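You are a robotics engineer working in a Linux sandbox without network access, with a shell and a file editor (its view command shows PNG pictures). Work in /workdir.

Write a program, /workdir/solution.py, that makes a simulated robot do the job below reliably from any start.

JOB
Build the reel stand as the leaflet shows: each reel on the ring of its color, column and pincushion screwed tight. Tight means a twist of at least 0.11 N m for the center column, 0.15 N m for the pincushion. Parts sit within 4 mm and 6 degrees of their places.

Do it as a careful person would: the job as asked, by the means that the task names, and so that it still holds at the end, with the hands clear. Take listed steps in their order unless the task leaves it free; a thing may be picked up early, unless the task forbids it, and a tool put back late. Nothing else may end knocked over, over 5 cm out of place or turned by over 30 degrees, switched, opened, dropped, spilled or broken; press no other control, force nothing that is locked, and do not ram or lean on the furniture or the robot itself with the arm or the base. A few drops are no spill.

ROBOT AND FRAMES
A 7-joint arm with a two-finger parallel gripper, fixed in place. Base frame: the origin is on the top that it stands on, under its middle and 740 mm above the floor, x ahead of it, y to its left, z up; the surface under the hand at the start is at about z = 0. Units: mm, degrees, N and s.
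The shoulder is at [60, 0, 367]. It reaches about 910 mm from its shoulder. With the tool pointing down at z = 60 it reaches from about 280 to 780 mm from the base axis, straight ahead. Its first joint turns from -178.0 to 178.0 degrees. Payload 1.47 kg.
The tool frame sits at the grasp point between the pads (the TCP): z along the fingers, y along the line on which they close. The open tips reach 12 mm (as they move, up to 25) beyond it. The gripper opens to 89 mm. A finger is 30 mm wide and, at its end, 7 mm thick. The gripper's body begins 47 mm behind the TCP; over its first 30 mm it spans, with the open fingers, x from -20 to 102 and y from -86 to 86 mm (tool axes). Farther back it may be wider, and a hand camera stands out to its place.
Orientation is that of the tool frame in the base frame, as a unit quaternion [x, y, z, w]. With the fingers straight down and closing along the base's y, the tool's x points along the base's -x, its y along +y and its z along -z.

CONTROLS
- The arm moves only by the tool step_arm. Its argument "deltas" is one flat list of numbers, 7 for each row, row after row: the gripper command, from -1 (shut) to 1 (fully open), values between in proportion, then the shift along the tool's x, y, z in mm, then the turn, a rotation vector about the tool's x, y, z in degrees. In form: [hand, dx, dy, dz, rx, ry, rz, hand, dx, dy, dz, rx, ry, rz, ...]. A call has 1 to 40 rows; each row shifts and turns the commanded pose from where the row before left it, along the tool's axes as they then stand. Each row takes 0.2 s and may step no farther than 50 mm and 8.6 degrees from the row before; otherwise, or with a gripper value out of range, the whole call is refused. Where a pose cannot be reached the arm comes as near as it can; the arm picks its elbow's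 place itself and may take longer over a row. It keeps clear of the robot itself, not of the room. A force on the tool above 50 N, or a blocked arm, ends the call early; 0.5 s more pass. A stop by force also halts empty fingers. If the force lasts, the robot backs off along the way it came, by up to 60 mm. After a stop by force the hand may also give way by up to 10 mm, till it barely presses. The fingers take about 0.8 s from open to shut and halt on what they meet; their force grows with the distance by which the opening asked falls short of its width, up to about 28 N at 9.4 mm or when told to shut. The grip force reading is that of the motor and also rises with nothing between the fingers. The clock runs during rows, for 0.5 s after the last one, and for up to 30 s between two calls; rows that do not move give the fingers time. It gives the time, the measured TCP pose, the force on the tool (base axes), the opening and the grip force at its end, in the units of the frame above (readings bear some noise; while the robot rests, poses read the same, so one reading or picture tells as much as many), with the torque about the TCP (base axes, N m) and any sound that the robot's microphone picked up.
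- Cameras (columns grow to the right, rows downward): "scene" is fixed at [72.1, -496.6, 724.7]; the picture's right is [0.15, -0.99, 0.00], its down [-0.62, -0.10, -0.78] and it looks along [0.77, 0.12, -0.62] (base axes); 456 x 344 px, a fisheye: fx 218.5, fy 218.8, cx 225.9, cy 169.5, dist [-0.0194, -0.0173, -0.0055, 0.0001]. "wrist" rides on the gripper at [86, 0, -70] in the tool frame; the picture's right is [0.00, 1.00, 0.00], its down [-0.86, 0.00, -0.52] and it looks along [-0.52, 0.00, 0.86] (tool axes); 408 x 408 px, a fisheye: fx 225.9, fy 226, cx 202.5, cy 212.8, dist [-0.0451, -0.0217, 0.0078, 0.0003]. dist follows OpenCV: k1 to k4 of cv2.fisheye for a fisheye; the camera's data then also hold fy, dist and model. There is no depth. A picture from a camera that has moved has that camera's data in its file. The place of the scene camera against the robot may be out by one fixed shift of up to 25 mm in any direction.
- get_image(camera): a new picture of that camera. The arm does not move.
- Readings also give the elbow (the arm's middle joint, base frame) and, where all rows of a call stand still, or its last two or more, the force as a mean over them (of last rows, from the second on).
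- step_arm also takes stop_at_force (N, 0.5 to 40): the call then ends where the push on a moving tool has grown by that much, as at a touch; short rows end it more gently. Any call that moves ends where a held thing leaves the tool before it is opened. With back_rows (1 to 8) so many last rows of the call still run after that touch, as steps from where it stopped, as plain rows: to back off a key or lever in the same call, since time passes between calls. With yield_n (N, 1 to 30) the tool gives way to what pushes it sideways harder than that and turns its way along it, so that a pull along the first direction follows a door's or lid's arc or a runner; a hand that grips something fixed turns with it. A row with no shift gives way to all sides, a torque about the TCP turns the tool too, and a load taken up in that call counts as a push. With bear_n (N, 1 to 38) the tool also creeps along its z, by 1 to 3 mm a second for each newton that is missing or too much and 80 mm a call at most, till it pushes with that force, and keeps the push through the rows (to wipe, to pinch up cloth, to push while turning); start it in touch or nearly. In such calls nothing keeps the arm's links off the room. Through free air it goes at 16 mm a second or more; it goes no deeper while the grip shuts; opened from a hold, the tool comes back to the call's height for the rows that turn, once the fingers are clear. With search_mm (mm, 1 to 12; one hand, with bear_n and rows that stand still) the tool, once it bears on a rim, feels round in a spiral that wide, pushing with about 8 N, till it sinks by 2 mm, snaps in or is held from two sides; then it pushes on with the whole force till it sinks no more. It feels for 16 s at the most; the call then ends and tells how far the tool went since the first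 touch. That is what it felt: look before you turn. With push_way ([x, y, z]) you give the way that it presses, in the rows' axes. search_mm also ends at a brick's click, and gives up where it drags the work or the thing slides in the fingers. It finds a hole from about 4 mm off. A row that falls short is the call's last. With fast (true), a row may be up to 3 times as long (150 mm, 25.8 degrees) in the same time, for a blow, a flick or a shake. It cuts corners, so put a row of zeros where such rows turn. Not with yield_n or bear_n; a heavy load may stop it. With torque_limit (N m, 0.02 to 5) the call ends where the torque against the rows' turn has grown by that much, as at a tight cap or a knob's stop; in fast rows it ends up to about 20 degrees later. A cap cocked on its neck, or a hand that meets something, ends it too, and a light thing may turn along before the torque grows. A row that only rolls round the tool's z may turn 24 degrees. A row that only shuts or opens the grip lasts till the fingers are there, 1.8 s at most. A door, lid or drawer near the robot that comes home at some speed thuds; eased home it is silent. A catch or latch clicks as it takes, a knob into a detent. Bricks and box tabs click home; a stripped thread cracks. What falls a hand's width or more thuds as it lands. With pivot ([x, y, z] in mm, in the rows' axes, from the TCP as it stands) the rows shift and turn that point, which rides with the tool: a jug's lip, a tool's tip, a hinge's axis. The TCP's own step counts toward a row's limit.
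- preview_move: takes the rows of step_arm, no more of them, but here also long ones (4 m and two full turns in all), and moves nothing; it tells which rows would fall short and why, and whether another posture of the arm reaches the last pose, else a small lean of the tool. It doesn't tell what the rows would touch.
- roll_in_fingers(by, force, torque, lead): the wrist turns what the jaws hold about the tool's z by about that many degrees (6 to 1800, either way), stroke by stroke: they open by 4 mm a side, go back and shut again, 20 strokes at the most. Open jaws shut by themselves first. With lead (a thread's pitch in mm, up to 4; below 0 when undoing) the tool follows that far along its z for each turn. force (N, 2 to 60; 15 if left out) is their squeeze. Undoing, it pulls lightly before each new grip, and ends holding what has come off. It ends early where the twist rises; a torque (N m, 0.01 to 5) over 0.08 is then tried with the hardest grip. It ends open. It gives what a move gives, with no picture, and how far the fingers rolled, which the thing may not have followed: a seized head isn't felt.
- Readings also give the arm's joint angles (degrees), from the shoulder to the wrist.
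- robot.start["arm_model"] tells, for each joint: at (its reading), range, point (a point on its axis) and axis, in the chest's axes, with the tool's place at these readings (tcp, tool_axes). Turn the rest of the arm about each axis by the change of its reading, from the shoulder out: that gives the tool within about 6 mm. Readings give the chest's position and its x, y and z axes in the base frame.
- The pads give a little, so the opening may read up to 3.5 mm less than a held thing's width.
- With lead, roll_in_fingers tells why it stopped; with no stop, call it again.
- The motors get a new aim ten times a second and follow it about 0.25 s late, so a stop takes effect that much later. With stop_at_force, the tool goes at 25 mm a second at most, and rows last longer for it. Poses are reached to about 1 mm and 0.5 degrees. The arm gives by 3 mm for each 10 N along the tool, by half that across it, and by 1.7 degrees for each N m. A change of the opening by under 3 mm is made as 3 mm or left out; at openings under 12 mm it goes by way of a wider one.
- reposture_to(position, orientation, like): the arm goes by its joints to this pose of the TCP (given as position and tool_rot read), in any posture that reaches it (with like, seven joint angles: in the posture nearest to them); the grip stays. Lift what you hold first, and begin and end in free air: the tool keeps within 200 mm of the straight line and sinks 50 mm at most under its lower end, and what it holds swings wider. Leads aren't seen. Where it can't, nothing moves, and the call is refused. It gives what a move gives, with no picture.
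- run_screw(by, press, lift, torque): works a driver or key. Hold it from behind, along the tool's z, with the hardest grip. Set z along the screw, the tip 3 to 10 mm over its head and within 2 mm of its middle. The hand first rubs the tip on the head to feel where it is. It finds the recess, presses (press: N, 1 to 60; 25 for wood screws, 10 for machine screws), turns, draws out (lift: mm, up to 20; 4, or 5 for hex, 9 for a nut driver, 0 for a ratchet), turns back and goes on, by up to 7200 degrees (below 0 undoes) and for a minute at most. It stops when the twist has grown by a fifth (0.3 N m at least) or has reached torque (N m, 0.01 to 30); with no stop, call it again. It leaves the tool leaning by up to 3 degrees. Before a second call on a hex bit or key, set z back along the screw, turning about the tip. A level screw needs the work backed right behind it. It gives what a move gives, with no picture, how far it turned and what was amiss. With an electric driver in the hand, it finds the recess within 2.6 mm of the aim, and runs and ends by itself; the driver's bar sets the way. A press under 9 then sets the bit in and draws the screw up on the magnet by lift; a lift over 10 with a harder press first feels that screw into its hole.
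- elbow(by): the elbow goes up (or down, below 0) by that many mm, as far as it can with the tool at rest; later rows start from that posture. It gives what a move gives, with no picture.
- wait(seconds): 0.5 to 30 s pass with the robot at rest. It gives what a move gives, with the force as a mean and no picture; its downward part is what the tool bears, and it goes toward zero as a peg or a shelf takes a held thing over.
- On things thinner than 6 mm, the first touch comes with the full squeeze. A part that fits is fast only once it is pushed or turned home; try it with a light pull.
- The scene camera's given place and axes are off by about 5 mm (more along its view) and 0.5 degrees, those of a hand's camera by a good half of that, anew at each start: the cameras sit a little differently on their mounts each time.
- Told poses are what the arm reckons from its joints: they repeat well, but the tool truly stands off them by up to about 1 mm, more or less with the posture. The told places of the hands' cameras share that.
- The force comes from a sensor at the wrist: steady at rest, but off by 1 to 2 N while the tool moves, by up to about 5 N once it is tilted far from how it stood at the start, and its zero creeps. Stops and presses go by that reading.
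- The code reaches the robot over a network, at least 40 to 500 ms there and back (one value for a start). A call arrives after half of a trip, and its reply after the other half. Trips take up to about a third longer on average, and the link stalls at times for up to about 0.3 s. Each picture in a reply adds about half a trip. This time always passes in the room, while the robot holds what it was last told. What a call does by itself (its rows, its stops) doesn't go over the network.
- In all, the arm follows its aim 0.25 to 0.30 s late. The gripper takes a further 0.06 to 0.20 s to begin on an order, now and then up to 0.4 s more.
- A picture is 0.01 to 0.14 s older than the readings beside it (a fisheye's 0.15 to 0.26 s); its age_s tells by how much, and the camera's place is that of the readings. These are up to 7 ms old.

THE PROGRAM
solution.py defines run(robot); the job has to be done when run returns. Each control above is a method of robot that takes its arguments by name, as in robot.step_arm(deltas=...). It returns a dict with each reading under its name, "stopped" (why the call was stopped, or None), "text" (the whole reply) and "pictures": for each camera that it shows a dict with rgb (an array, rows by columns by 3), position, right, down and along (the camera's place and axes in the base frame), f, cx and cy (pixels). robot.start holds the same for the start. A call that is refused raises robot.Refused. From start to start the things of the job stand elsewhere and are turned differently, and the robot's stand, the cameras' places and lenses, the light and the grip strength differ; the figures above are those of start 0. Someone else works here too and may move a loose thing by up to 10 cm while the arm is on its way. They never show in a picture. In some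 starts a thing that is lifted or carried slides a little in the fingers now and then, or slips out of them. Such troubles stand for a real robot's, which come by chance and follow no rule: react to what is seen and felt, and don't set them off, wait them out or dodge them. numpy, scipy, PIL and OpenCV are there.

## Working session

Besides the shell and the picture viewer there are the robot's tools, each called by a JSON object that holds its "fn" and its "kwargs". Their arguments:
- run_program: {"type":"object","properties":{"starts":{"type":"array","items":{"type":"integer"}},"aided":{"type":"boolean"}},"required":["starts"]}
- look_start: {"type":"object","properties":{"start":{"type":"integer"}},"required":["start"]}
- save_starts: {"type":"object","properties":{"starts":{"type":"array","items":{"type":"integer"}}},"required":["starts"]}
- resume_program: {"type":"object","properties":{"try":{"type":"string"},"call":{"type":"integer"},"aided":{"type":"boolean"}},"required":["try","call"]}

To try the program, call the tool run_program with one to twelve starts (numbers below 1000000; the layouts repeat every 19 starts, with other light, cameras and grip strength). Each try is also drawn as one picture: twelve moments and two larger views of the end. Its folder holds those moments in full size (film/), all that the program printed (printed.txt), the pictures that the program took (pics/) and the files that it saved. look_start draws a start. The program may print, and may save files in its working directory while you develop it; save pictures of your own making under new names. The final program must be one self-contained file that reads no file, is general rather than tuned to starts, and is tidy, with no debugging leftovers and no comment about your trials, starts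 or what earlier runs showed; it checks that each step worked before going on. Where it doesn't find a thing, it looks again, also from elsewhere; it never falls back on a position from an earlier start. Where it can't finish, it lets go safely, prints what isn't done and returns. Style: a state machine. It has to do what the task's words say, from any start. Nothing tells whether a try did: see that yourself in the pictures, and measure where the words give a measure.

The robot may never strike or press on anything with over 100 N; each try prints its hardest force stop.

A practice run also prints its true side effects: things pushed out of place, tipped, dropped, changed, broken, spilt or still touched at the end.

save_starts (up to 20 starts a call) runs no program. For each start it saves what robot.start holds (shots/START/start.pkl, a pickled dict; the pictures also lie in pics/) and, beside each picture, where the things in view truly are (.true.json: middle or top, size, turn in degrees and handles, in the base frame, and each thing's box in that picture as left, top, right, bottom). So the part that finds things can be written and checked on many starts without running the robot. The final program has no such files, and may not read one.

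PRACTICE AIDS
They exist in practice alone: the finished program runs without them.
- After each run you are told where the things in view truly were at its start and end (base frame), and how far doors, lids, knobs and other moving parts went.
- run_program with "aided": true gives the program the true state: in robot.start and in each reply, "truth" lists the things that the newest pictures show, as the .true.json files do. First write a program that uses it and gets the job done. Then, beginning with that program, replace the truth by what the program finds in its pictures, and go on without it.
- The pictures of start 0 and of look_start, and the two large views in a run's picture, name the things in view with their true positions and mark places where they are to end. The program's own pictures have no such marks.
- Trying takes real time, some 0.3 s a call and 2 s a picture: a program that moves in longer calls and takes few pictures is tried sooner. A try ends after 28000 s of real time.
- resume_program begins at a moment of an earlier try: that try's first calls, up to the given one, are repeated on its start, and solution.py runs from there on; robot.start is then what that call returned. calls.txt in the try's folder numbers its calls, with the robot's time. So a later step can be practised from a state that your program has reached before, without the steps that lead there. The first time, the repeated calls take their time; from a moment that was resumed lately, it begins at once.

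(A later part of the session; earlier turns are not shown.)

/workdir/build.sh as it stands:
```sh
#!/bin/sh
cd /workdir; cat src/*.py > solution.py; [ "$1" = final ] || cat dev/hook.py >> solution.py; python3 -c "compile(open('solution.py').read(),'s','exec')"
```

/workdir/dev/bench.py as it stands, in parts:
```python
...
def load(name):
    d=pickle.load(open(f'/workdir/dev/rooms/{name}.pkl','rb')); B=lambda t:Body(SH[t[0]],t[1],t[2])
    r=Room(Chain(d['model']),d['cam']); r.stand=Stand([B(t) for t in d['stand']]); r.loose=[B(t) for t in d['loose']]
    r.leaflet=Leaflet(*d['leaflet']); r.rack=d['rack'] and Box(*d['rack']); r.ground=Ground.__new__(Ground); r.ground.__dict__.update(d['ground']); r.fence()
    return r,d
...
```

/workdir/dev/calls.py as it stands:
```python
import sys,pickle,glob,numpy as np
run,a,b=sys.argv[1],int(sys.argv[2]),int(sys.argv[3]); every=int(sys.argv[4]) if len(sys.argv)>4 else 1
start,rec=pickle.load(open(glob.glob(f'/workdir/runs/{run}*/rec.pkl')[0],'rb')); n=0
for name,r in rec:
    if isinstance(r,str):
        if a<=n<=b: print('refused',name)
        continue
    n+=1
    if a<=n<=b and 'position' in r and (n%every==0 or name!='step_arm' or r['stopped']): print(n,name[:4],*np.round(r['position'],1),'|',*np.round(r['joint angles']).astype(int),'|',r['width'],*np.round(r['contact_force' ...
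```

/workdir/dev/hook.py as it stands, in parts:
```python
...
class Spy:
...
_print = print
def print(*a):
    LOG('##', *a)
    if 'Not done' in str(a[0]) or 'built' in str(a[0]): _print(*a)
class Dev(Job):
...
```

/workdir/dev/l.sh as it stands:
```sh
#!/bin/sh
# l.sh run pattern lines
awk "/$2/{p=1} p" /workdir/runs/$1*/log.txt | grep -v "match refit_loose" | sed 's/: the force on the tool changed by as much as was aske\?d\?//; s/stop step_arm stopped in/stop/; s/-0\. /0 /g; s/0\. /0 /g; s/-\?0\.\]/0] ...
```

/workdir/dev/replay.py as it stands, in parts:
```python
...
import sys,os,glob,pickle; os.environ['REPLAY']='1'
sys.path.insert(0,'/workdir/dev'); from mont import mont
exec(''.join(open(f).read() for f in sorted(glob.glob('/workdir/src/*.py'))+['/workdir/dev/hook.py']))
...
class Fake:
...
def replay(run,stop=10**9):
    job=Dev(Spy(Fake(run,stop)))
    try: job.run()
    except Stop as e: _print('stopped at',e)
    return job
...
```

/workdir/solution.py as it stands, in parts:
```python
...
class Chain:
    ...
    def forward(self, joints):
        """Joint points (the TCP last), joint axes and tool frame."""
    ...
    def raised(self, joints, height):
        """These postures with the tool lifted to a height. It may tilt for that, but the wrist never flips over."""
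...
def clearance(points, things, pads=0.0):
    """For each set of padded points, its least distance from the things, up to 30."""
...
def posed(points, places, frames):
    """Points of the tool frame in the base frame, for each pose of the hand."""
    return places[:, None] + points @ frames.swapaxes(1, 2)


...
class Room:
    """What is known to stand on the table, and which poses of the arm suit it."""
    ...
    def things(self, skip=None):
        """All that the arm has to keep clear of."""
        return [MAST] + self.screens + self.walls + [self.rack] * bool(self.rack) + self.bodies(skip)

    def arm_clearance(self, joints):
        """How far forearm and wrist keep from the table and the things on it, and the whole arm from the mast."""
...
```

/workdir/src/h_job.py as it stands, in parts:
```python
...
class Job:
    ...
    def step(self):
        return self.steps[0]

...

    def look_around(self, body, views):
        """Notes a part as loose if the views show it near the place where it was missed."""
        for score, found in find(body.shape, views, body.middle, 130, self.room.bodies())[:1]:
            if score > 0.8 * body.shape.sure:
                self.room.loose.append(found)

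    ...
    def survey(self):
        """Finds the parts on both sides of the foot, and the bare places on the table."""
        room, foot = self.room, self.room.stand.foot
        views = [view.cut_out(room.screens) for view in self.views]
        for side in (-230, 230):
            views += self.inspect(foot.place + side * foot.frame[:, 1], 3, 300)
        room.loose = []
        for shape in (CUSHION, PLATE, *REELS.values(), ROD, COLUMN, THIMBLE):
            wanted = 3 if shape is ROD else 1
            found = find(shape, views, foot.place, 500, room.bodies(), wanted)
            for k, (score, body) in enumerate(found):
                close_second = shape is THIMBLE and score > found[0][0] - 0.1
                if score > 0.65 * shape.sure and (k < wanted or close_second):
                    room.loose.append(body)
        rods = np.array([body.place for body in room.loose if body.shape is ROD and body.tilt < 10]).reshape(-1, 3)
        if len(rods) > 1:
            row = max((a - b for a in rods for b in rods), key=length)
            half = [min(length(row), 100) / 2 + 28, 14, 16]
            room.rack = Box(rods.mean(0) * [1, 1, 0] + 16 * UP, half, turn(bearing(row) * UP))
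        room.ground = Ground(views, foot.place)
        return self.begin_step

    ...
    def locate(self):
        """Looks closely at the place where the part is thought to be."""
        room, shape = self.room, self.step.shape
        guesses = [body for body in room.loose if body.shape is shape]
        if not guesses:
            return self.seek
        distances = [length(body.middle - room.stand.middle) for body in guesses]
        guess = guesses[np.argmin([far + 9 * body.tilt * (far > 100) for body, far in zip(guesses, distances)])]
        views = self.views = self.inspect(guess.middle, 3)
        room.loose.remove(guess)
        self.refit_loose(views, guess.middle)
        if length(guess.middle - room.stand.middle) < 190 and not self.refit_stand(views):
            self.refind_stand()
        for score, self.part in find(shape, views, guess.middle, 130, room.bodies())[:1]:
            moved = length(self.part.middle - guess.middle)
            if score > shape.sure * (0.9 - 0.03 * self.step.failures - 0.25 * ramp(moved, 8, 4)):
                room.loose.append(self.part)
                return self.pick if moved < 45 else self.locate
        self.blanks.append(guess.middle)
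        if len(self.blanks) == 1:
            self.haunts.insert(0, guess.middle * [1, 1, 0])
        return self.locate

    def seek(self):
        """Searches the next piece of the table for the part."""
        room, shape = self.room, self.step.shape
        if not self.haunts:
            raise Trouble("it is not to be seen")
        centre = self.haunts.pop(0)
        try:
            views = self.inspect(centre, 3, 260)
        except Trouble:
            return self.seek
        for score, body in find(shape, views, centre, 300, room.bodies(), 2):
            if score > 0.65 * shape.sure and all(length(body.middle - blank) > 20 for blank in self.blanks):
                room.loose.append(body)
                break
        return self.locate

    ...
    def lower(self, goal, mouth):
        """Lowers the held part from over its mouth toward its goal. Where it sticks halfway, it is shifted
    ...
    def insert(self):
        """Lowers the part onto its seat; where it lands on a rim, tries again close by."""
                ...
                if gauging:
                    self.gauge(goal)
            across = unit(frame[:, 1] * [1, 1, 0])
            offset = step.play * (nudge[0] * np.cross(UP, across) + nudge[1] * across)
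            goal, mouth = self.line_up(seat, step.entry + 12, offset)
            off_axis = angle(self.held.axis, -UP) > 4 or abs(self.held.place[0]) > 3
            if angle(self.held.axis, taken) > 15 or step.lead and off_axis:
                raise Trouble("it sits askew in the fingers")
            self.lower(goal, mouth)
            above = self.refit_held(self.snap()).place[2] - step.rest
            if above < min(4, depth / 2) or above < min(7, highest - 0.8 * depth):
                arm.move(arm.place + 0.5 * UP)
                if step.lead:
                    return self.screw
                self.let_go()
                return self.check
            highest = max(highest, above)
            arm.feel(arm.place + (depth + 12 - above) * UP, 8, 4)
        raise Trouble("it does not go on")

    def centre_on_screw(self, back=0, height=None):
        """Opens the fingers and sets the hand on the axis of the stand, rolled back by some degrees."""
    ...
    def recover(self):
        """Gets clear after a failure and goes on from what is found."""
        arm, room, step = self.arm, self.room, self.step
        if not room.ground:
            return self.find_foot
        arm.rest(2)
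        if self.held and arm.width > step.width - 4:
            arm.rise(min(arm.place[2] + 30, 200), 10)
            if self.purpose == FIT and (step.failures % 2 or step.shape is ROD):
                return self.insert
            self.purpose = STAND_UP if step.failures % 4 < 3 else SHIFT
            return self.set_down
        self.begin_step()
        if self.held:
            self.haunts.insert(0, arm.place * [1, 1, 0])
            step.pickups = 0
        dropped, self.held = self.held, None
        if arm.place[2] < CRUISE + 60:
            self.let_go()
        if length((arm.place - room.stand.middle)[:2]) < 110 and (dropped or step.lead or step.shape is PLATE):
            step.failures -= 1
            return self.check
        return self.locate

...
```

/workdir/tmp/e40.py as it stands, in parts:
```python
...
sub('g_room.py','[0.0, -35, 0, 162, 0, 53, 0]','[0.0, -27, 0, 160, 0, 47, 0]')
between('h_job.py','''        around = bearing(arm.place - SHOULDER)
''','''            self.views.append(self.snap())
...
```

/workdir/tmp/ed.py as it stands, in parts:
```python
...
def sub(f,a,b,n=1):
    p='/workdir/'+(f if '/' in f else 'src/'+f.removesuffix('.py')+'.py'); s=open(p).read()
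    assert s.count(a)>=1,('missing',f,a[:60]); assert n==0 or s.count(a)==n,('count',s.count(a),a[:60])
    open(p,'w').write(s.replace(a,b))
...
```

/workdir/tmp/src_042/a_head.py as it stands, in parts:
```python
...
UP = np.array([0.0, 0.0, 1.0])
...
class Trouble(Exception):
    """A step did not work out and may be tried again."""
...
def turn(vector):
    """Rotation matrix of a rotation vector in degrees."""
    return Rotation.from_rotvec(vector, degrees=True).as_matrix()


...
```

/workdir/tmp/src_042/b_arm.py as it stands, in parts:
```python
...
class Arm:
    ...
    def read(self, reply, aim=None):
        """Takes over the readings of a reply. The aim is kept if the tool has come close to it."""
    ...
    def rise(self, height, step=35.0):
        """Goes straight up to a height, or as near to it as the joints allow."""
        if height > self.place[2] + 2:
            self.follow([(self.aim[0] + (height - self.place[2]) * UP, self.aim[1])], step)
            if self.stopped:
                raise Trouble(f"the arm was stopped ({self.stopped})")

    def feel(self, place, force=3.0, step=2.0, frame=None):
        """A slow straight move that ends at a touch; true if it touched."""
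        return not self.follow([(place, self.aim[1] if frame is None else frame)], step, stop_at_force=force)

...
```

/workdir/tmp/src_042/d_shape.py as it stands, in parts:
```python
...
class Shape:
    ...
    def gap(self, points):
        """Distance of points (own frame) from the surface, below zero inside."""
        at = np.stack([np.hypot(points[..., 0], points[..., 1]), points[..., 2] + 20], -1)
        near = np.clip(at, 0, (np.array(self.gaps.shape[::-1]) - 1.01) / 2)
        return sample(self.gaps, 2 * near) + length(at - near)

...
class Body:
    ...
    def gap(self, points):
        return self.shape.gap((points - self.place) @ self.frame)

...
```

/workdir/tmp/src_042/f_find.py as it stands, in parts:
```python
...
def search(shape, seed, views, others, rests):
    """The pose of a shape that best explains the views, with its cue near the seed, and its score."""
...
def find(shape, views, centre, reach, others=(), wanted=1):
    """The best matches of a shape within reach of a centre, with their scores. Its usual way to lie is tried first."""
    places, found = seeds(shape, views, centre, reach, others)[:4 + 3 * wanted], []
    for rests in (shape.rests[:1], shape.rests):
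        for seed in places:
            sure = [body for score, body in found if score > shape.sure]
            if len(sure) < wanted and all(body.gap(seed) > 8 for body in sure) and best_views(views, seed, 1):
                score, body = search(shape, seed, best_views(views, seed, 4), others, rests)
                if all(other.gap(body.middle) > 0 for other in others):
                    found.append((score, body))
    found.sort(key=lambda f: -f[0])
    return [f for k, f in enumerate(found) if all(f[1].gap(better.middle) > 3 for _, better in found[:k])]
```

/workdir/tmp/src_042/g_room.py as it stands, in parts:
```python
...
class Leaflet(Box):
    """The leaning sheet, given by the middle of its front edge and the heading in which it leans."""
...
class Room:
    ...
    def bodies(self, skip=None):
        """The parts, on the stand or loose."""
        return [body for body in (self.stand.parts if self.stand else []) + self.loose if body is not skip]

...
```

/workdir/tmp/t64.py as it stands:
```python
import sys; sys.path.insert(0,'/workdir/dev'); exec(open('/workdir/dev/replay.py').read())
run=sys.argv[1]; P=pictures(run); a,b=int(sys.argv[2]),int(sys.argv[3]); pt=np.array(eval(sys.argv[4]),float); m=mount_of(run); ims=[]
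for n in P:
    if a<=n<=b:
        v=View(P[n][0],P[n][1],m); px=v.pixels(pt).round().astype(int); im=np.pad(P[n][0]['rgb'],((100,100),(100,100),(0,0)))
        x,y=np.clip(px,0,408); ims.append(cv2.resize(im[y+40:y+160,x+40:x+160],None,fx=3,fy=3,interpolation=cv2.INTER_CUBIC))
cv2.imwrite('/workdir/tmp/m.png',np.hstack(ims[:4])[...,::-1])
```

View /workdir/tmp/m.png

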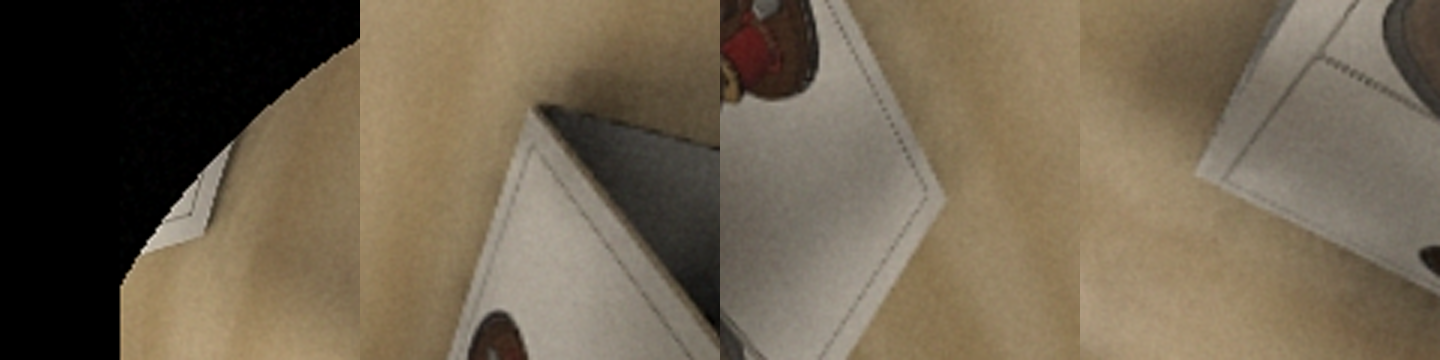

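```bash
cd /workdir; cat > tmp/t65.py <<'E'
import sys; sys.path.insert(0,'/workdir/dev'); exec(open('/workdir/dev/replay.py').read())
import re
for d in sorted(glob.glob('/workdir/runs/0[34]*/log.txt')):
    run=d.split('/')[3]; L=[l for l in open(d) if l.startswith('  mount') and 'array' in l]
    if not L: continue
    m=re.search(r'array\(\[([^\]]*)\]\), (-?\d+)',L[-1]); front=np.array(eval(m[1])); yaw=int(m[2])
    start,rec=pickle.load(open(d.replace('log.txt','rec.pkl'),'rb'))
    T=[t for n,r in rec if not isinstance(r,str) for t in r.get('truth') or [] if 'leaflet' in t['name']]
    if not T: continue
    t=T[0]; lf=Leaflet(front,yaw); _print(run, ((t['centre']-lf.middle)@turn(yaw*UP)).round(0), round((t['yaw']-yaw+90+180)%360-180) if 'yaw' in t else t, end=' | ')
E
python3 tmp/t65.py | cut -c1-3000
```

```text
031_start59 [16. -0.  3.] 0 | 031_start61 [16.  1.  3.] 0 | 031_start62 [15. -0.  3.] 0 | 031_start63 [15.  1.  3.] 0 | 031_start64 [15.  1.  3.] 1 | 031_start65 [15.  0.  3.] 0 | 032_start66 [16.  1.  3.] 0 | 032_start67 [16. -1.  3.] 0 | 032_start68 [16.  1.  3.] 0 | 032_start69 [16. -0.  3.] 0 | 032_start70 [16.  1.  3.] 0 | 032_start71 [15.  0.  3.] 0 | 034_start72 [17.  1.  3.] 0 | 034_start73 [16. -0.  3.] 0 | 034_start74 [15.  1.  3.] 0 | 034_start75 [16.  1.  3.] 1 | 034_start76 [15.  1.  3.] 0 | 034_start77 [16.  1.  3.] 0 | 036_start78 [16. -1.  3.] 0 | 036_start79 [17.  2.  3.] 0 | 036_start80 [15.  1.  3.] 0 | 036_start81 [15.  0.  3.] 0 | 036_start82 [16.  0.  3.] 0 | 036_start83 [14. -1.  3.] 0 | 036_start84 [16. -1.  3.] 0 | 036_start85 [15.  1.  3.] 0 | 042_start100 [17.  0.  3.] 0 | 042_start87 [13.  0.  3.] 0 | 042_start90 [13.  0.  3.] 0 | 042_start91 [17.  1.  3.] 0 | 042_start93 [15.  1.  3.] 0 | 042_start94 [16.  2.  3.] 1 | 042_start95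 [16. -1.  3.] 0 | 042_start96 [16.  2.  3.] 0 | 042_start97 [16.  0.  3.] 0 | 
```

```bash
cd /workdir; grep "^  mount" runs/042_start87/log.txt | cut -c1-200; python3 - <<'E'
import sys; sys.path.insert(0,'/workdir/dev'); exec(open('/workdir/dev/replay.py').read())
import re
L=[l for l in open('runs/042_start87/log.txt') if l.startswith('  mount')]
m=re.search(r'array\(\[([^\]]*)\]\), (-?\d+)',L[-1]); lf=Leaflet(np.array(eval(m[1])),int(m[2]))
for p in [(443,-137,15),(450,-129,11),(438,-126,35),(448,-137,9),(448,-130,11),(430,-125,8),(626,54,34),(622,67,37),(407,-151,17)]:
    _print(p, lf.gap(np.array(p,float)).round(1), ((p-lf.front)@turn(lf.yaw*UP)).round())
E
python3 tmp/t64.py 042_start87 695 707 "[443,-137,15]"; grep -c . runs/042_start87/log.txt; grep -B12 -A6 "no clear way" runs/042_start87/log.txt | cut -c1-170;  grep -B14 -A6 "finds no way" runs/042_start91/log.txt | cut -c1-170
```

```text
  mount [-1.32, -1.31, 0.5, 0.02, 0.03, 0.14] 9 T[ 0.1  0.1 -0.4] tilt 0/0 [(array([ 300.8, -263.7,    0. ]), 313)]
(443, -137, 15) 3.3 [  4. 190.  15.]
(450, -129, 11) 2.4 [  3. 201.  11.]
(438, -126, 35) 22.9 [ -7. 194.  35.]
(448, -137, 9) -2.5 [  8. 194.   9.]
(448, -130, 11) 2.9 [  3. 199.  11.]
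(430, -125, 8) 15.5 [-13. 189.   8.]
(626, 54, 34) 244.8 [-11. 455.  34.]
(622, 67, 37) 252.3 [-23. 460.  37.]
(407, -151, 17) 16.9 [-10. 155.  17.]
380
  inhand [-0.  0.  0.] [0. 0. 0.] m 0.77 T[ 0.2  0.4 -0.3] tilt 85/84
  inhand [-0. -0.  0.] [-0. -0. -0.] m 0.83 T[-0.8  0.2 -0.6] tilt 85/84
   stop step_arm stopped in row 18: the force on the tool changed by as much as was ask [593.2  34.5  27.6] [0.2 0.3 0.3] [-0.02, 0.02, -0.01] 34.50
  letgo [623.5  36.6  16.7] [  3.  45.   1. 105.  -1.  35.   0.]
[491 824s] locate green reel
   find green reel [(0.8, [600, 35, 16], 90)]
[504 843s] pick green reel
  part [600.2  34.8  16.3] T[ 0.2 -0.2 -0.7] tilt 90/90
   match pick green reel 0.82
  held [ 2.   0.  32.7] 45.20 w 33.10 purpose 1 [-34.  50.  23. 139. -22. -45.   1.]
[517 868s] set_down green reel
  inhand [-0. -0. -0.] [ 0. -0. -0.] m 0.79 T[-0.   1.  -0.3] tilt 90/90
## green reel: no clear way for the arm
[519 869s] recover green reel
[521 874s] set_down green reel
  inhand [0. 0. 0.] [ 0. -0. -0.] m 0.79 T[ 0.1  0.9 -0.2] tilt 90/90
  inhand [ 0.  0. -0.] [-0. -0. -0.] m 0.90 T[-0.1  0.1  0. ] tilt 0/0
   stop step_arm stopped in row 20: the force on the tool changed by as much as was ask [355.3 292.1  47.6] [ 0.7 -0.7  0. ] [0.02, 0.19, -0.18] 33.10
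  letgo [340.9 275.7   1.1] [45. 53.  1. 90. -2. 82. -1.]
  loose [('pinc', [250, 113, 31], 0), ('top ', [287, -3, 26], 0), ('gree', [344, 380, 16], 89), ('red ', [182, 650, 23], 0), ('blue', [195, 492, 28], 15), ('rod', [329, 5
[57 96s] begin_step centre column
[57 96s] locate centre column
   match refit_loose pincushion 0.89
  stand [-0.  -0.4] 0.00 m 1.09 True T[-0.4 -0.1 -0.4] tilt 0/0
   find centre column [(0.77, [306, 180, 16], 100)]
[68 140s] pick centre column
  part [306.5 179.6  15.7] T[-0.5 -0.4  0.7] tilt 100/99
   match pick centre column 0.82
   stop step_arm stopped in row 12: the force on the tool changed by as much as was ask [303.1 165.7  39.4] [ 0.   0.3 -0.2] [0.09, 0.04, -0.03] 41.20
  held [21.9  0.  19.2] 74.80 w 26.00 purpose 2 [ 22.  22.   6. 137.  10.  52. -29.]
[81 169s] set_down centre column
  inhand [-0. -0.  0.] [-0.  0.  0.] m 0.76 T[-0.9 -1.1  0.9] tilt 100/99
   REFUSED reposture_to it found no way there; nothing moved
## centre column: the arm finds no way there
[87 182s] recover centre column
[89 186s] set_down centre column
## SLID [ 0  1 -2] left 3
  inhand [-1.5  0.  -0. ] [-0.  0.  0.] m 0.55 T[ 0.9 -2.5 -1.7] tilt 89/84
## SLID [ 2  0 -3] left 4
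  inhand [-1.5  0.  -0. ] [-0. -0. -0.] m 0.65 T[ 2.6  2.2 -2.6] tilt 75/69
```

```bash
cd /workdir; dev/l.sh 042_start100 "pick thimble" 32; grep -h "thimble: in place" runs/0[34]*/log.txt | awk '{print $5}' | sort -n | tr '\n' ' '; cat > tmp/t66.py <<'E'
import pickle,glob,numpy as np
for f in sorted(glob.glob('runs/0[34]*/rec.pkl')):
    start,rec=pickle.load(open(f,'rb')); last=None
    for name,r in rec:
        if isinstance(r,str): continue
        T={t['name']:t for t in r.get('truth') or []}
        if 'thimble' in T and 'stand foot' in T: last=T
    if last:
        d=np.array(last['thimble']['centre'])-last['stand foot']['centre']; a=np.radians(last['stand foot']['yaw'])
        u=np.array([[np.cos(a),np.sin(a)],[-np.sin(a),np.cos(a)]])@d[:2]
        print(f.split('/')[1][9:],u.round(1),round(last['thimble']['centre'][2],1),last['thimble']['tilt'],end='|')
E
python3 tmp/t66.py
```

```text
[733 987s] pick thimble
 part [ 122.2 -200.1 19. ] T[ 0.2 -0.1 0 ] tilt 0/0
 match pick thimble 0.65
 held [ 4.8 0 18.2] 14.90 w 18.80 purpose 1 [-80 2. 4. 169. 23. 23. 14.]
[745 1008s] set_down thimble
 inhand [ 0 0 0] [0 0 0] m 0.37 T[ 0.1 0.3 -0.9] tilt 0/0
 inhand [ 0 0 -1.5] [0 0 0] m 0.60 T[0 -0.2 0.5] tilt 0/0
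 stop row 19 [ 45.4 -431.2 29.4] [0.2 0 0.4] [-0.02, 0.03, 0.03] 18.80
 letgo [ 45.5 -431.5 1. ] [-91. 36. 0 121. -3. 38. -6.]
[760 1030s] locate thimble
 find thimble [(0.66, [46, -431, 11], 0)]
[773 1046s] pick thimble
 part [ 45.6 -430.5 11. ] T[ 0.6 0.5 0 ] tilt 0/0
 match pick thimble 0.68
 held [ 4.9 0 17.6] 15.10 w 18.80 purpose 0 [-91. 31. -1. 122. 0 42. -3.]
[785 1066s] insert thimble
 inhand [0 0 0] [0 0 0] m 0.59 T[-0.7 0.3 -0.1] tilt 0/0
 stand [0.4 0.1] 0.40 m 0.63 True T[ 0.6 0.6 -0.4] tilt 0/0
 inhand [ 0 0 0] [0 0 0] m -0.10 T[-0.9 -0.3 0.1] tilt 0/1
 stand [ 0 -0.1] 0.40 m 0.61 True T[ 0.6 0.5 -0.4] tilt 0/0
 stop row 15 [279.8 -25.3 58.2] [ 0.9 -0.5 0.2] [0.03, 0.14, 0.02] 18.80
 lower: mouth [0 0] above 2.70
 inhand [0 0 0] [ 0 0 0] m 0.01 
 letgo [280.1 -25.4 29.2] [-11. 8. 3. 166. 24. 20 10]
[803 1090s] check thimble
 stand [ 0 -0.1] -0.20 m 0.86 True T[ 0.6 0.4 -0.4] tilt 0/0
 match check thimble 0.71
## thimble: in place, 3.0 mm and 0.1 degrees off
 rods [ 2.5 -0.1] T[ 0 0.6 -0.5] tilt 2/3 [0.2 0.3] T[ 0.1 -0.8 -0.5] tilt 0/1 [-0.3 0.1] T[0 -0.4 -0.5] tilt 0/0
[812 1098s] begin_step top plate
[812 1098s] locate top plate
 find top plate [(0.93, [138, -286, 26], 0)]
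0.5 0.6 0.9 1.0 1.0 1.0 1.0 1.1 1.1 1.1 1.1 1.2 1.2 1.2 1.2 1.5 1.5 1.5 1.6 1.6 1.6 1.7 1.7 1.7 1.9 2.0 2.1 2.1 2.1 2.2 2.2 2.3 2.4 2.5 3.0 21 [ -0.  -65.1] 37.0 0|59 [  1.1 -65. ] 37.0 0|61 [ -1. -65.] 37.0 0|62 [  0.5 -64.1] 37.0 0|63 [  0. -66.] 37.0 0|64 [ -0.7 -65.8] 37.0 0|65 [ -1. -65.] 37.0 0|66 [  0. -65.] 37.0 0|67 [  0. -65.] 37.0 0|68 [ -0.  -65.1] 37.0 0|69 [ -1. -65.] 37.0 0|70 [  0. -66.] 37.0 0|71 [ -0. -65.] 37.0 0|66 [235. -52.] 19.0 0|72 [ -0. -65.] 37.0 0|73 [235. -60.] 19.0 0|74 [ -0.  -65.1] 37.0 0|75 [  0. -67.] 37.0 0|76 [ -0. -64.] 37.0 0|77 [  0.7 -64.3] 37.0 0|73 [  1. -64.] 37.0 0|78 [ -1.4 -65.1] 37.0 0|79 [ -0.7 -65.8] 37.0 0|80 [  0. -66.] 37.0 0|81 [  0.9 -65.8] 37.0 0|82 [  1. -65.] 37.0 0|83 [ -0.7 -64.3] 37.0 0|84 [  0. -66.] 37.0 0|85 [ -1. -64.] 37.0 0|81 [234.8 -52.3] 19.0 0|79 [234.1 -51.6] 19.0 0|100 [ -0.  -66.5] 37.0 0|87 [  0.7 -64.3] 37.0 0|88 [230. -43.] 19.0 0|90 [ -0. -65.] 37.0 0|91 [  1. -66.] 37.0 0|93 [ -0.7 -65.8] 37.0 0|94 [  0. -67.] 37.0 0|95 [ -1. -65.] 37.0 0|96 [  1.4 -65.1] 37.0 0|97 [ -0.3 -65.1] 37.0 0|
```

```bash
cd /workdir/tmp; cat > p1.py <<'E'
from ed import *
sub('f_find.py', "if all(other.gap(body.middle) > 0 for other in others):", "if all(other.gap(body.middle) > -0.6 * body.gap(body.middle) for other in others):")
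sub('h_job.py', '''    def look_around(self, body, views):
        """Notes a part as loose if the views show it near the place where it was missed."""
        for score, found in find(body.shape, views, body.middle, 130, self.room.bodies())[:1]:
''', '''    def spot(self, shape, views, centre, reach, wanted=1):
        """The best matches of a shape between the things that are known."""
        return find(shape, views, centre, reach, self.room.bodies() + self.room.screens, wanted)

    def look_around(self, body, views):
        """Notes a part as loose if the views show it near the place where it was missed."""
        for score, found in self.spot(body.shape, views, body.middle, 130)[:1]:
''')
sub('h_job.py', "found = find(shape, views, foot.place, 500, room.bodies(), wanted)", "found = self.spot(shape, views, foot.place, 500, wanted)")
sub('h_job.py', "in find(shape, views, guess.middle, 130, room.bodies())[:1]:", "in self.spot(shape, views, guess.middle, 130)[:1]:")
sub('h_job.py', "in find(shape, views, centre, 300, room.bodies(), 2):", "in self.spot(shape, views, centre, 300, 2):")
sub('h_job.py', '''            self.lower(goal, mouth)
            above''', '''            self.lower(goal, mouth)
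            touched = arm.stopped
            above''')
sub('h_job.py', '''            arm.feel(arm.place + (depth + 12 - above) * UP, 8, 4)
''', '''            arm.feel(arm.place + (depth + 12 - above) * UP, 8, 4)
            if not touched:
                raise Trouble("the hand does not get down there")
''')
sub('h_job.py', '''        if self.held and arm.width > step.width - 4:
            arm.rise(min(arm.place[2] + 30, 200), 10)
''', '''        if self.held and arm.width > step.width - 4:
            room.failed.append((arm.place, arm.frame))
            arm.rise(min(arm.place[2] + 30, 200), 10)
''')
E
python3 p1.py; cat ed.py; cat ../dev/roomdump.py ../dev/resume.py; cd ..; grep -h "lower: mouth" runs/0[34]*/log.txt | awk '$NF>4' | wc -l; for f in runs/0[34]*/log.txt; do grep -B1 "lower: mouth" $f | paste - - - 2>/dev/null | grep -v "stop step" | grep -E "above ([4-9]|[1-9][0-9])\.[0-9]+" | sed "s|^|$f|" | cut -c1-150; done | head
```

```text
import sys
def sub(f,a,b,n=1):
    p='/workdir/'+(f if '/' in f else 'src/'+f.removesuffix('.py')+'.py'); s=open(p).read()
    assert s.count(a)>=1,('missing',f,a[:60]); assert n==0 or s.count(a)==n,('count',s.count(a),a[:60])
    open(p,'w').write(s.replace(a,b))
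def between(f,a,z,b):
    p='/workdir/'+(f if '/' in f else 'src/'+f.removesuffix('.py')+'.py'); s=open(p).read()
    i=s.index(a); j=s.index(z,i+len(a)); open(p,'w').write(s[:i]+b+s[j:])
"""roomdump.py RUN [call]: replays a run with its own source and dumps the room as plain data."""
import sys,os,glob,pickle; os.environ['REPLAY']='1'
RUN=sys.argv[1]; STOP=int(sys.argv[2]) if len(sys.argv)>2 else None
exec(open(f'/workdir/runs/{RUN}/solution.py').read())
exec('class Stop'+open('/workdir/dev/replay.py').read().split('class Stop')[1])
if STOP is None: STOP=int([l for l in open(f'/workdir/runs/{RUN}/log.txt') if 'begin_step' in l][0][1:].split()[0])
job=replay(RUN+'/../'+RUN,STOP); r=job.room; B=lambda b:(b.shape.name,b.place,b.frame)
d=dict(leaflet=(r.leaflet.front,r.leaflet.yaw),stand=[B(b) for b in r.stand.parts],loose=[B(b) for b in r.loose],rack=r.rack and (r.rack.middle,r.rack.half,r.rack.frame),
  ground=dict(r.ground.__dict__),model=job.robot.start['arm_model'],cam=job.robot.start['pictures']['scene']['position'],joints=job.arm.joints,mount=job.mount,hue=getattr(job,'hue',np.array([.135,-.24])),left=len(job.steps))
os.makedirs('/workdir/dev/rooms',exist_ok=True); pickle.dump(d,open(f'/workdir/dev/rooms/{RUN}'+(f'_{sys.argv[2]}' if len(sys.argv)>2 else '')+'.pkl','wb')); _print(RUN,len(r.loose))
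"""resume.py ROOM [python that edits d]: dev build that starts from a dumped room."""
import sys,os,pickle,base64,zlib,numpy as np
d=pickle.load(open(f'/workdir/dev/rooms/{sys.argv[1]}.pkl','rb'))
if len(sys.argv)>2: exec(sys.argv[2])
os.system('/workdir/build.sh')
open('/workdir/solution.py','a').write('\nimport base64,zlib\nRESUME = pickle.loads(zlib.decompress(base64.b64decode(%r)))\n'%base64.b64encode(zlib.compress(pickle.dumps(d))))
46
runs/042_start90/log.txt  stand [ 0.4 -0.4] -0.10 m 0.65 True T[-0.4 -0.1 -0.4] tilt 0/0	  lower: mouth [0. 0.] above 5.20	--
runs/042_start90/log.txt  stand [-0.   0.1] -0.00 m 0.64 True T[-0.4  0.  -0.4] tilt 0/0	  lower: mouth [0. 0.] above 4.70	--
runs/042_start90/log.txt  stand [-0.5 -0.2] -0.30 m 0.55 True T[-0.8 -0.2 -0.4] tilt 0/0	  lower: mouth [-3.  -0.1] above 5.10	--
runs/042_start90/log.txt  stand [ 0.  -0.5] 0.00 m 0.64 True T[-0.7 -0.3 -0.4] tilt 0/0	  lower: mouth [ 0.1 -3. ] above 5.00	--
runs/042_start90/log.txt  stand [ 0.2 -0.4] -0.40 m 0.56 True T[-0.9 -0.2 -0.4] tilt 0/0	  lower: mouth [0. 0.] above 4.80	--
runs/042_start90/log.txt  stand [0.  0.2] 0.10 m 0.57 True T[-0.9 -0.  -0.4] tilt 0/0	  lower: mouth [0. 0.] above 4.80	--
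runs/042_start90/log.txt  stand [ 0.  -0.3] -0.10 m 0.60 True T[-0.8 -0.1 -0.4] tilt 0/0	  lower: mouth [0. 0.] above 4.70	--
runs/042_start90/log.txt  stand [-0.  -0.2] -0.10 m 0.60 True T[-0.8 -0.3 -0.4] tilt 0/0	  lower: mouth [0. 0.] above 4.60	--
```

```bash
cd /workdir; grep "begin_step" runs/042_start87/log.txt | head -12 | tr '\n' ';'; ls dev/rooms | tr '\n' ' ' | cut -c1-600; export OMP_NUM_THREADS=1; C=$(grep -m1 "begin_step" runs/042_start87/log.txt | tr -d '[' | cut -d' ' -f1); python3 dev/roomdump.py 042_start87 $C | tail -1; python3 dev/resume.py 042_start87_$C "d.update(left=10, only=1, prepare='self.misses=2')"; echo $C
```

```text
[53 82s] begin_step centre column;[284 495s] begin_step rod for the green reel;[334 572s] begin_step rod for the red reel;[389 657s] begin_step rod for the blue reel;[455 760s] begin_step green reel;[591 988s] begin_step red reel;[645 1078s] begin_step blue reel;[695 1160s] begin_step thimble;[809 1346s] begin_step top plate;[896 1484s] begin_step pincushion;[1028 1847s] begin_step ;019_start35.pkl 019_start4.pkl 020_start1.pkl 020_start19.pkl 020_start3.pkl 020_start6.pkl 020_start8.pkl 021_start5.pkl 021_start7.pkl 021_start9.pkl 024_start13.pkl 024_start2.pkl 026_start10.pkl 026_start11.pkl 026_start12.pkl 026_start14.pkl 026_start14_114.pkl 026_start15.pkl 026_start17.pkl 026_start17_372.pkl 028_start21_852.pkl 032_start66_240.pkl 034_start73_614.pkl 036_start79_411.pkl 036_start81_171.pkl 
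042_start87 10
53
```

{"fn": "resume_program", "kwargs": {"try": "042_start87", "call": 53, "aided": true}}

```text
start 87: the program ran to its end; ended at 486 s after 235 calls; force stops 0; side effects: none; picture: runs/046_start87/film.png
truly, at the start (base frame, mm): brass rod middle [594.0, 198.0, 52.0], turned 45.0 degrees; cotton reel middle [511.0, 185.0, 31.0], turned 62.0 degrees; brass rod middle [559.0, 162.0, 52.0], turned 45.0 degrees; cotton reel middle [681.0, 168.0, 19.0], turned -108.0 degrees; brass rod middle [523.0, 127.0, 52.0], turned 45.0 degrees; cotton reel middle [469.0, 266.0, 26.0], turned 178.0 degrees; top plate middle [180.0, -173.0, 26.0], turned -127.0 degrees; thimble middle [153.0, -89.0, 19.0], turned 53.0 degrees; center column middle [215.0, -265.0, 21.0], turned 172.0 degrees; pincushion middle [214.0, -54.0, 31.0], turned 53.0 degrees; reel board middle [530.0, 191.0, 16.0], turned -135.0 degrees; stand foot middle [361.0, 35.0, 21.0], turned -135.0 degrees; small neck band middle [706.0, 139.0, 2.0], its own corners [[625.0, 108.0, 1.0], [671.0, 60.0, 1.0], [674.0, 59.0, 2.0], [626.0, 106.0, 3.0]], 55% lying open
truly, at the end (base frame, mm): cotton reel middle [511.0, 185.0, 31.0], turned 62.0 degrees; cotton reel middle [681.0, 168.0, 19.0], turned -108.0 degrees; brass rod middle [523.0, 127.0, 52.0], turned 45.0 degrees; cotton reel middle [469.0, 266.0, 26.0], turned 178.0 degrees; top plate middle [178.0, -172.0, 26.0], turned -128.0 degrees; thimble middle [152.0, -88.0, 19.0], turned 52.0 degrees; center column middle [361.0, 35.0, 71.0], turned -171.0 degrees; pincushion middle [213.0, -54.0, 31.0], turned 52.0 degrees; stand foot middle [361.0, 35.0, 21.0], turned -135.0 degrees; reel board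 middle [530.0, 191.0, 16.0], turned -135.0 degrees; top parts board middle [206.0, -136.0, 9.0], turned -128.0 degrees; small neck band middle [706.0, 139.0, 2.0], its own corners [[625.0, 108.0, 1.0], [671.0, 60.0, 1.0], [674.0, 59.0, 2.0], [626.0, 106.0, 3.0]], 55% lying open; stand leaflet middle [364.0, -331.0, 133.0], turned -137.0 degrees
The reel stand is built.
```

```bash
cd /workdir; dev/l.sh 046_start87 "begin_step" 34 | grep -v "inhand\|stand "; python3 dev/calls.py 046_start87 12 26
```

```text
[0 0s] begin_step centre column
[0 0s] locate centre column
 find centre column [(0.71, [215, -266, 21], 91)]
[13 102s] pick centre column
 part [ 215.2 -265.6 21. ] T[ 0.2 -0.6 0 ] tilt 91/90
## DRAG
[13 102s] drag centre column
 stop row 19 [ 215.7 -265.6 57.8] [-0.1 0.6 0.4] [-0.02, -0.02, 0.0] 0.00
[22 125s] locate centre column
 find centre column [(0.75, [203, -281, 20], 80)]
[34 142s] pick centre column
 part [ 203.5 -280.6 19.8] T[ 0.5 -0.6 -0.2] tilt 80/81
## centre column: no clear way for the arm
[36 147s] recover centre column
 letgo [ -59. -9. 2. 169. -21. 14. -117.]
[40 152s] locate centre column
 find centre column [(0.75, [203, -280, 20], 81)]
[51 168s] pick centre column
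 part [ 203.3 -280.4 19.8] T[ 0.3 -0.4 -0.2] tilt 81/81
 match pick centre column 0.74
 held [-6.1 0 21.7] 44.80 w 25.50 purpose 1 [-29. 19. -9. 152. -79. 42. 122.]
[63 190s] set_down centre column
 stop row 21 [351.7 291.7 55.4] [ 0.7 -0.2 -0.5] [-0.12, 0.22, -0.15] 25.50
 letgo [340.7 275.7 0.6] [47. 51. 1. 92. -6. 82. -4.]
[78 217s] locate centre column
 find centre column [(0.89, [342, 276, 45], 0), (0.31, [460, 235, 21], 86), (0.26, [323, 249, 12], 90)]
[91 236s] pick centre column
 part [341.9 276.1 45. ] T[-0.1 0.1 0 ] tilt 0/0
 match pick centre column 0.90
 held [0.4 0 6.9] 0.20 w 25.50 purpose 0 [ 40 17. 4. 144. -4. 19. -62.]
[103 262s] insert centre column
12 step 193.1 -258.0 127.5 | -61 -9 -1 169 20 14 118 | 88.7 0 0 0 
14 step 193.1 -258.1 127.4 | -61 -9 -1 169 20 14 118 | 0.0 0 0 0 
15 step 193.2 -258.1 127.4 | -61 -9 -1 169 20 14 118 | 0.0 0 0 0 
16 repo 193.5 -258.3 147.2 | -62 -15 -2 170 20 19 119 | 0.0 0 0 -1 
17 repo 215.7 -265.4 147.5 | -60 -9 0 162 0 27 120 | 0.0 0 0 0 
18 repo 215.3 -265.5 128.9 | -60 -4 0 162 0 22 120 | 0.0 0 0 0 
19 step 215.2 -265.2 82.6 | -59 7 0 162 0 11 120 | 0.0 0 0 0 
20 step 215.7 -265.6 57.8 | -59 14 0 160 1 5 119 | 0.0 0 1 0 in row 19: the force on the tool changed b
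21 step 195.8 -281.9 57.9 | -64 15 0 160 2 6 114 | 0.0 0 1 0 
22 step 195.7 -281.9 96.6 | -62 4 -2 161 1 15 115 | 0.0 0 1 0 
23 step 196.3 -282.3 156.1 | -62 -10 -2 161 -1 29 116 | 0.0 0 0 0 
24 step 196.4 -282.3 155.9 | -62 -10 -2 160 -1 29 116 | 88.4 0 0 0 
25 step 196.4 -282.3 155.9 | -62 -10 -2 160 -1 29 116 | 88.4 0 0 0 
26 repo 217.5 -264.5 126.6 | -58 -4 0 162 -13 21 94 | 88.4 0 0 0 
```

```bash
cd /workdir; cat > tmp/t67.py <<'E'
import sys,os,glob,pickle; os.environ['REPLAY']='1'
RUN=sys.argv[1]; STOP=int(sys.argv[2])
exec(open(f'/workdir/runs/{RUN}/solution.py').read())
exec('class Stop'+open('/workdir/dev/replay.py').read().split('class Stop')[1])
orig=Room.route
def route(self,start,goal,hand,pads,floor):
    try: return orig(self,start,goal,hand,pads,floor)
    except Trouble:
        _print('start',start.round(),'goal',goal.round(),self.chain.forward(np.array([start,goal]))[0][:,7].round().tolist())
        direct = np.linspace(start, goal, int((abs(goal - start) / [45, 45, 45, 45, 90, 50, 150]).max()) + 2)
        drawn_in = np.tile([0.0, -27, 0, 160, 0, 47, 0], (len(direct), 1))
        drawn_in[:, [0, 6]] = np.clip(direct[:, [0, 6]] + direct[:, [2, 4]], -160, 160)
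        for way in (direct,np.vstack([start, drawn_in, goal])):
          for height in (100,160,220,300):
            postures = np.vstack([start, self.chain.raised(way, height), goal])
            path = np.linspace(postures[:-1], postures[1:], 12, axis=1).reshape(-1, 7)
            links, _, frames = self.chain.forward(path); swept = posed(hand, links[:, 7], frames)
            a=self.arm_clearance(path); w=clearance(swept, self.walls, pads)+20
            T=[t for t in self.things() if t not in self.walls]; g=clearance(swept,T,pads)
            k=g.argmin(); worst=min(T,key=lambda t:(t.gap(swept[k])-pads).min())
            _print(height,'low %.0f'%swept[12:-12,:,2].min(),'arm',a[[0,-1]].round(),a.min().round(),a.argmin()//12,'wall',w.min().round(),'g',g[[0,-1]].round(),g[:12].min().round(),g[12:-12].min().round(),g[-12:].min().round(),getattr(getattr(worst,'shape',None),'name',worst.middle.round()))
        raise
Room.route=route
f=Fake(RUN+'/../'+RUN,STOP); job=Dev(Spy(f))
try: job.run()
except Stop as e: pass
E
export OMP_NUM_THREADS=1; python3 tmp/t67.py 046_start87 38 & python3 tmp/t67.py 042_start87 520 > tmp/o1.txt; wait; cat tmp/o1.txt
```

```text
start [ -59.   -9.    2.  169.  -21.   14. -117.] goal [-68.  26.  37. 176.  51. -59.  23.] [[220.0, -242.0, 127.0], [199.0, -256.0, 120.0]]
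100 low 69 arm [30. 30.] 30.0 0 wall 50.0 g [30. 30.] 30.0 30.0 30.0 centre column
160 low 108 arm [30. 30.] 4.0 2 wall 50.0 g [30. 30.] 30.0 30.0 30.0 centre column
220 low -1 arm [30. 30.] -1.0 3 wall 50.0 g [30. 30.] 30.0 -22.0 -22.0 [-1. 41. 84.]
300 low -23 arm [30. 30.] -38.0 1 wall 50.0 g [30. 30.] 30.0 -22.0 -22.0 [-1. 41. 84.]
100 low 75 arm [30. 30.] 25.0 2 wall 50.0 g [30. 30.] 30.0 30.0 30.0 centre column
160 low 89 arm [30. 30.] 4.0 4 wall 50.0 g [30. 30.] 30.0 25.0 30.0 [ 355. -322.  130.]
220 low -22 arm [30. 30.] -4.0 4 wall 50.0 g [30. 30.] 30.0 -22.0 -22.0 [-1. 41. 84.]
300 low -43 arm [30. 30.] -37.0 0 wall 50.0 g [30. 30.] 30.0 -22.0 -22.0 [-1. 41. 84.]
start [-34.  50.  23. 139. -22. -45.   1.] goal [ 51.  30.  -1. 114. -11.  80.  -9.] [[576.0, 26.0, 70.0], [310.0, 235.0, 132.0]]
100 low 26 arm [27. 30.] 8.0 1 wall 50.0 g [30. 30.] 30.0 -12.0 30.0 red reel
160 low 87 arm [27. 30.] 3.0 0 wall 50.0 g [30. 30.] 30.0 30.0 30.0 rod
220 low 148 arm [27. 30.] 4.0 0 wall 50.0 g [30. 30.] 30.0 30.0 30.0 rod
300 low 222 arm [27. 30.] 4.0 0 wall 50.0 g [30. 30.] 30.0 30.0 30.0 rod
100 low 58 arm [27. 30.] 5.0 1 wall 50.0 g [30. 30.] 30.0 30.0 30.0 rod
160 low 107 arm [27. 30.] 3.0 0 wall 50.0 g [30. 30.] 30.0 30.0 30.0 rod
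220 low 146 arm [27. 30.] 4.0 0 wall 50.0 g [30. 30.] 30.0 30.0 30.0 rod
300 low 222 arm [27. 30.] 4.0 0 wall 50.0 g [30. 30.] 30.0 30.0 30.0 rod
```

```bash
cd /workdir; export OMP_NUM_THREADS=1; grep "check top plate\|begin_step pinc" runs/042_start93/log.txt; C=$(grep -m1 "check top plate" runs/042_start93/log.txt | tr -d '[' | cut -d' ' -f1); time python3 dev/roomdump.py 042_start93 $C | tail -1; python3 dev/resume.py 042_start93_$C "d.update(left=2, only=1, state='take_up', prepare='self.part=self.room.home(self.step).moved(0, 4.5*UP)')"; echo $C
```

```text
[677 952s] check top plate
   match check top plate 0.57
[685 960s] begin_step pincushion
042_start93 1
677
real	1m24.690s
user	1m23.488s
sys	0m1.431s
```

{"fn": "resume_program", "kwargs": {"try": "042_start93", "call": 677, "aided": true}}

```text
start 93: the program ran to its end; ended at 1019 s after 50 calls; force stops 0; side effects: none; picture: runs/047_start93/film.png
truly, at the start (base frame, mm): brass rod middle [637.0, 141.0, 52.0], turned 36.0 degrees; cotton reel middle [541.0, 191.0, 31.0], turned 71.0 degrees; brass rod middle [597.0, 111.0, 52.0], turned 36.0 degrees; cotton reel middle [691.0, 173.0, 27.0], turned 65.0 degrees; brass rod middle [557.0, 82.0, 52.0], turned 36.0 degrees; cotton reel middle [530.0, 266.0, 23.0], turned 151.0 degrees; top plate middle [196.0, -206.0, 26.0], turned -145.0 degrees; thimble middle [196.0, -119.0, 19.0], turned 35.0 degrees; center column middle [294.0, -239.0, 21.0], turned 30.0 degrees; pincushion middle [264.0, -103.0, 31.0], turned 35.0 degrees; stand foot middle [396.0, 0.0, 21.0], turned -135.0 degrees; reel board middle [573.0, 143.0, 16.0], turned -144.0 degrees; small neck band middle [741.0, 104.0, 2.0], its own corners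 [[660.0, 73.0, 1.0], [706.0, 25.0, 1.0], [709.0, 24.0, 2.0], [661.0, 70.0, 3.0]], 56% lying open; top parts board middle [233.0, -180.0, 9.0], turned -145.0 degrees; stand leaflet middle [397.0, -378.0, 133.0], turned -132.0 degrees
truly, at the end (base frame, mm): cotton reel middle [407.0, 39.0, 49.0], turned -145.0 degrees; cotton reel middle [424.0, -30.0, 49.0], turned 147.0 degrees; cotton reel middle [355.0, -11.0, 49.0], turned 74.0 degrees; top plate middle [396.0, 0.0, 95.0], turned -135.0 degrees; thimble middle [350.0, 46.0, 37.0], turned 173.0 degrees; center column middle [396.0, 0.0, 71.0], turned -58.0 degrees; pincushion middle [264.0, -103.0, 31.0], turned 35.0 degrees; stand foot middle [396.0, 0.0, 21.0], turned -135.0 degrees; top parts board middle [233.0, -180.0, 9.0], turned -145.0 degrees; reel board middle [573.0, 143.0, 16.0], turned -144.0 degrees; stand leaflet middle [397.0, -378.0, 133.0], turned -132.0 degrees
The reel stand is built.
```

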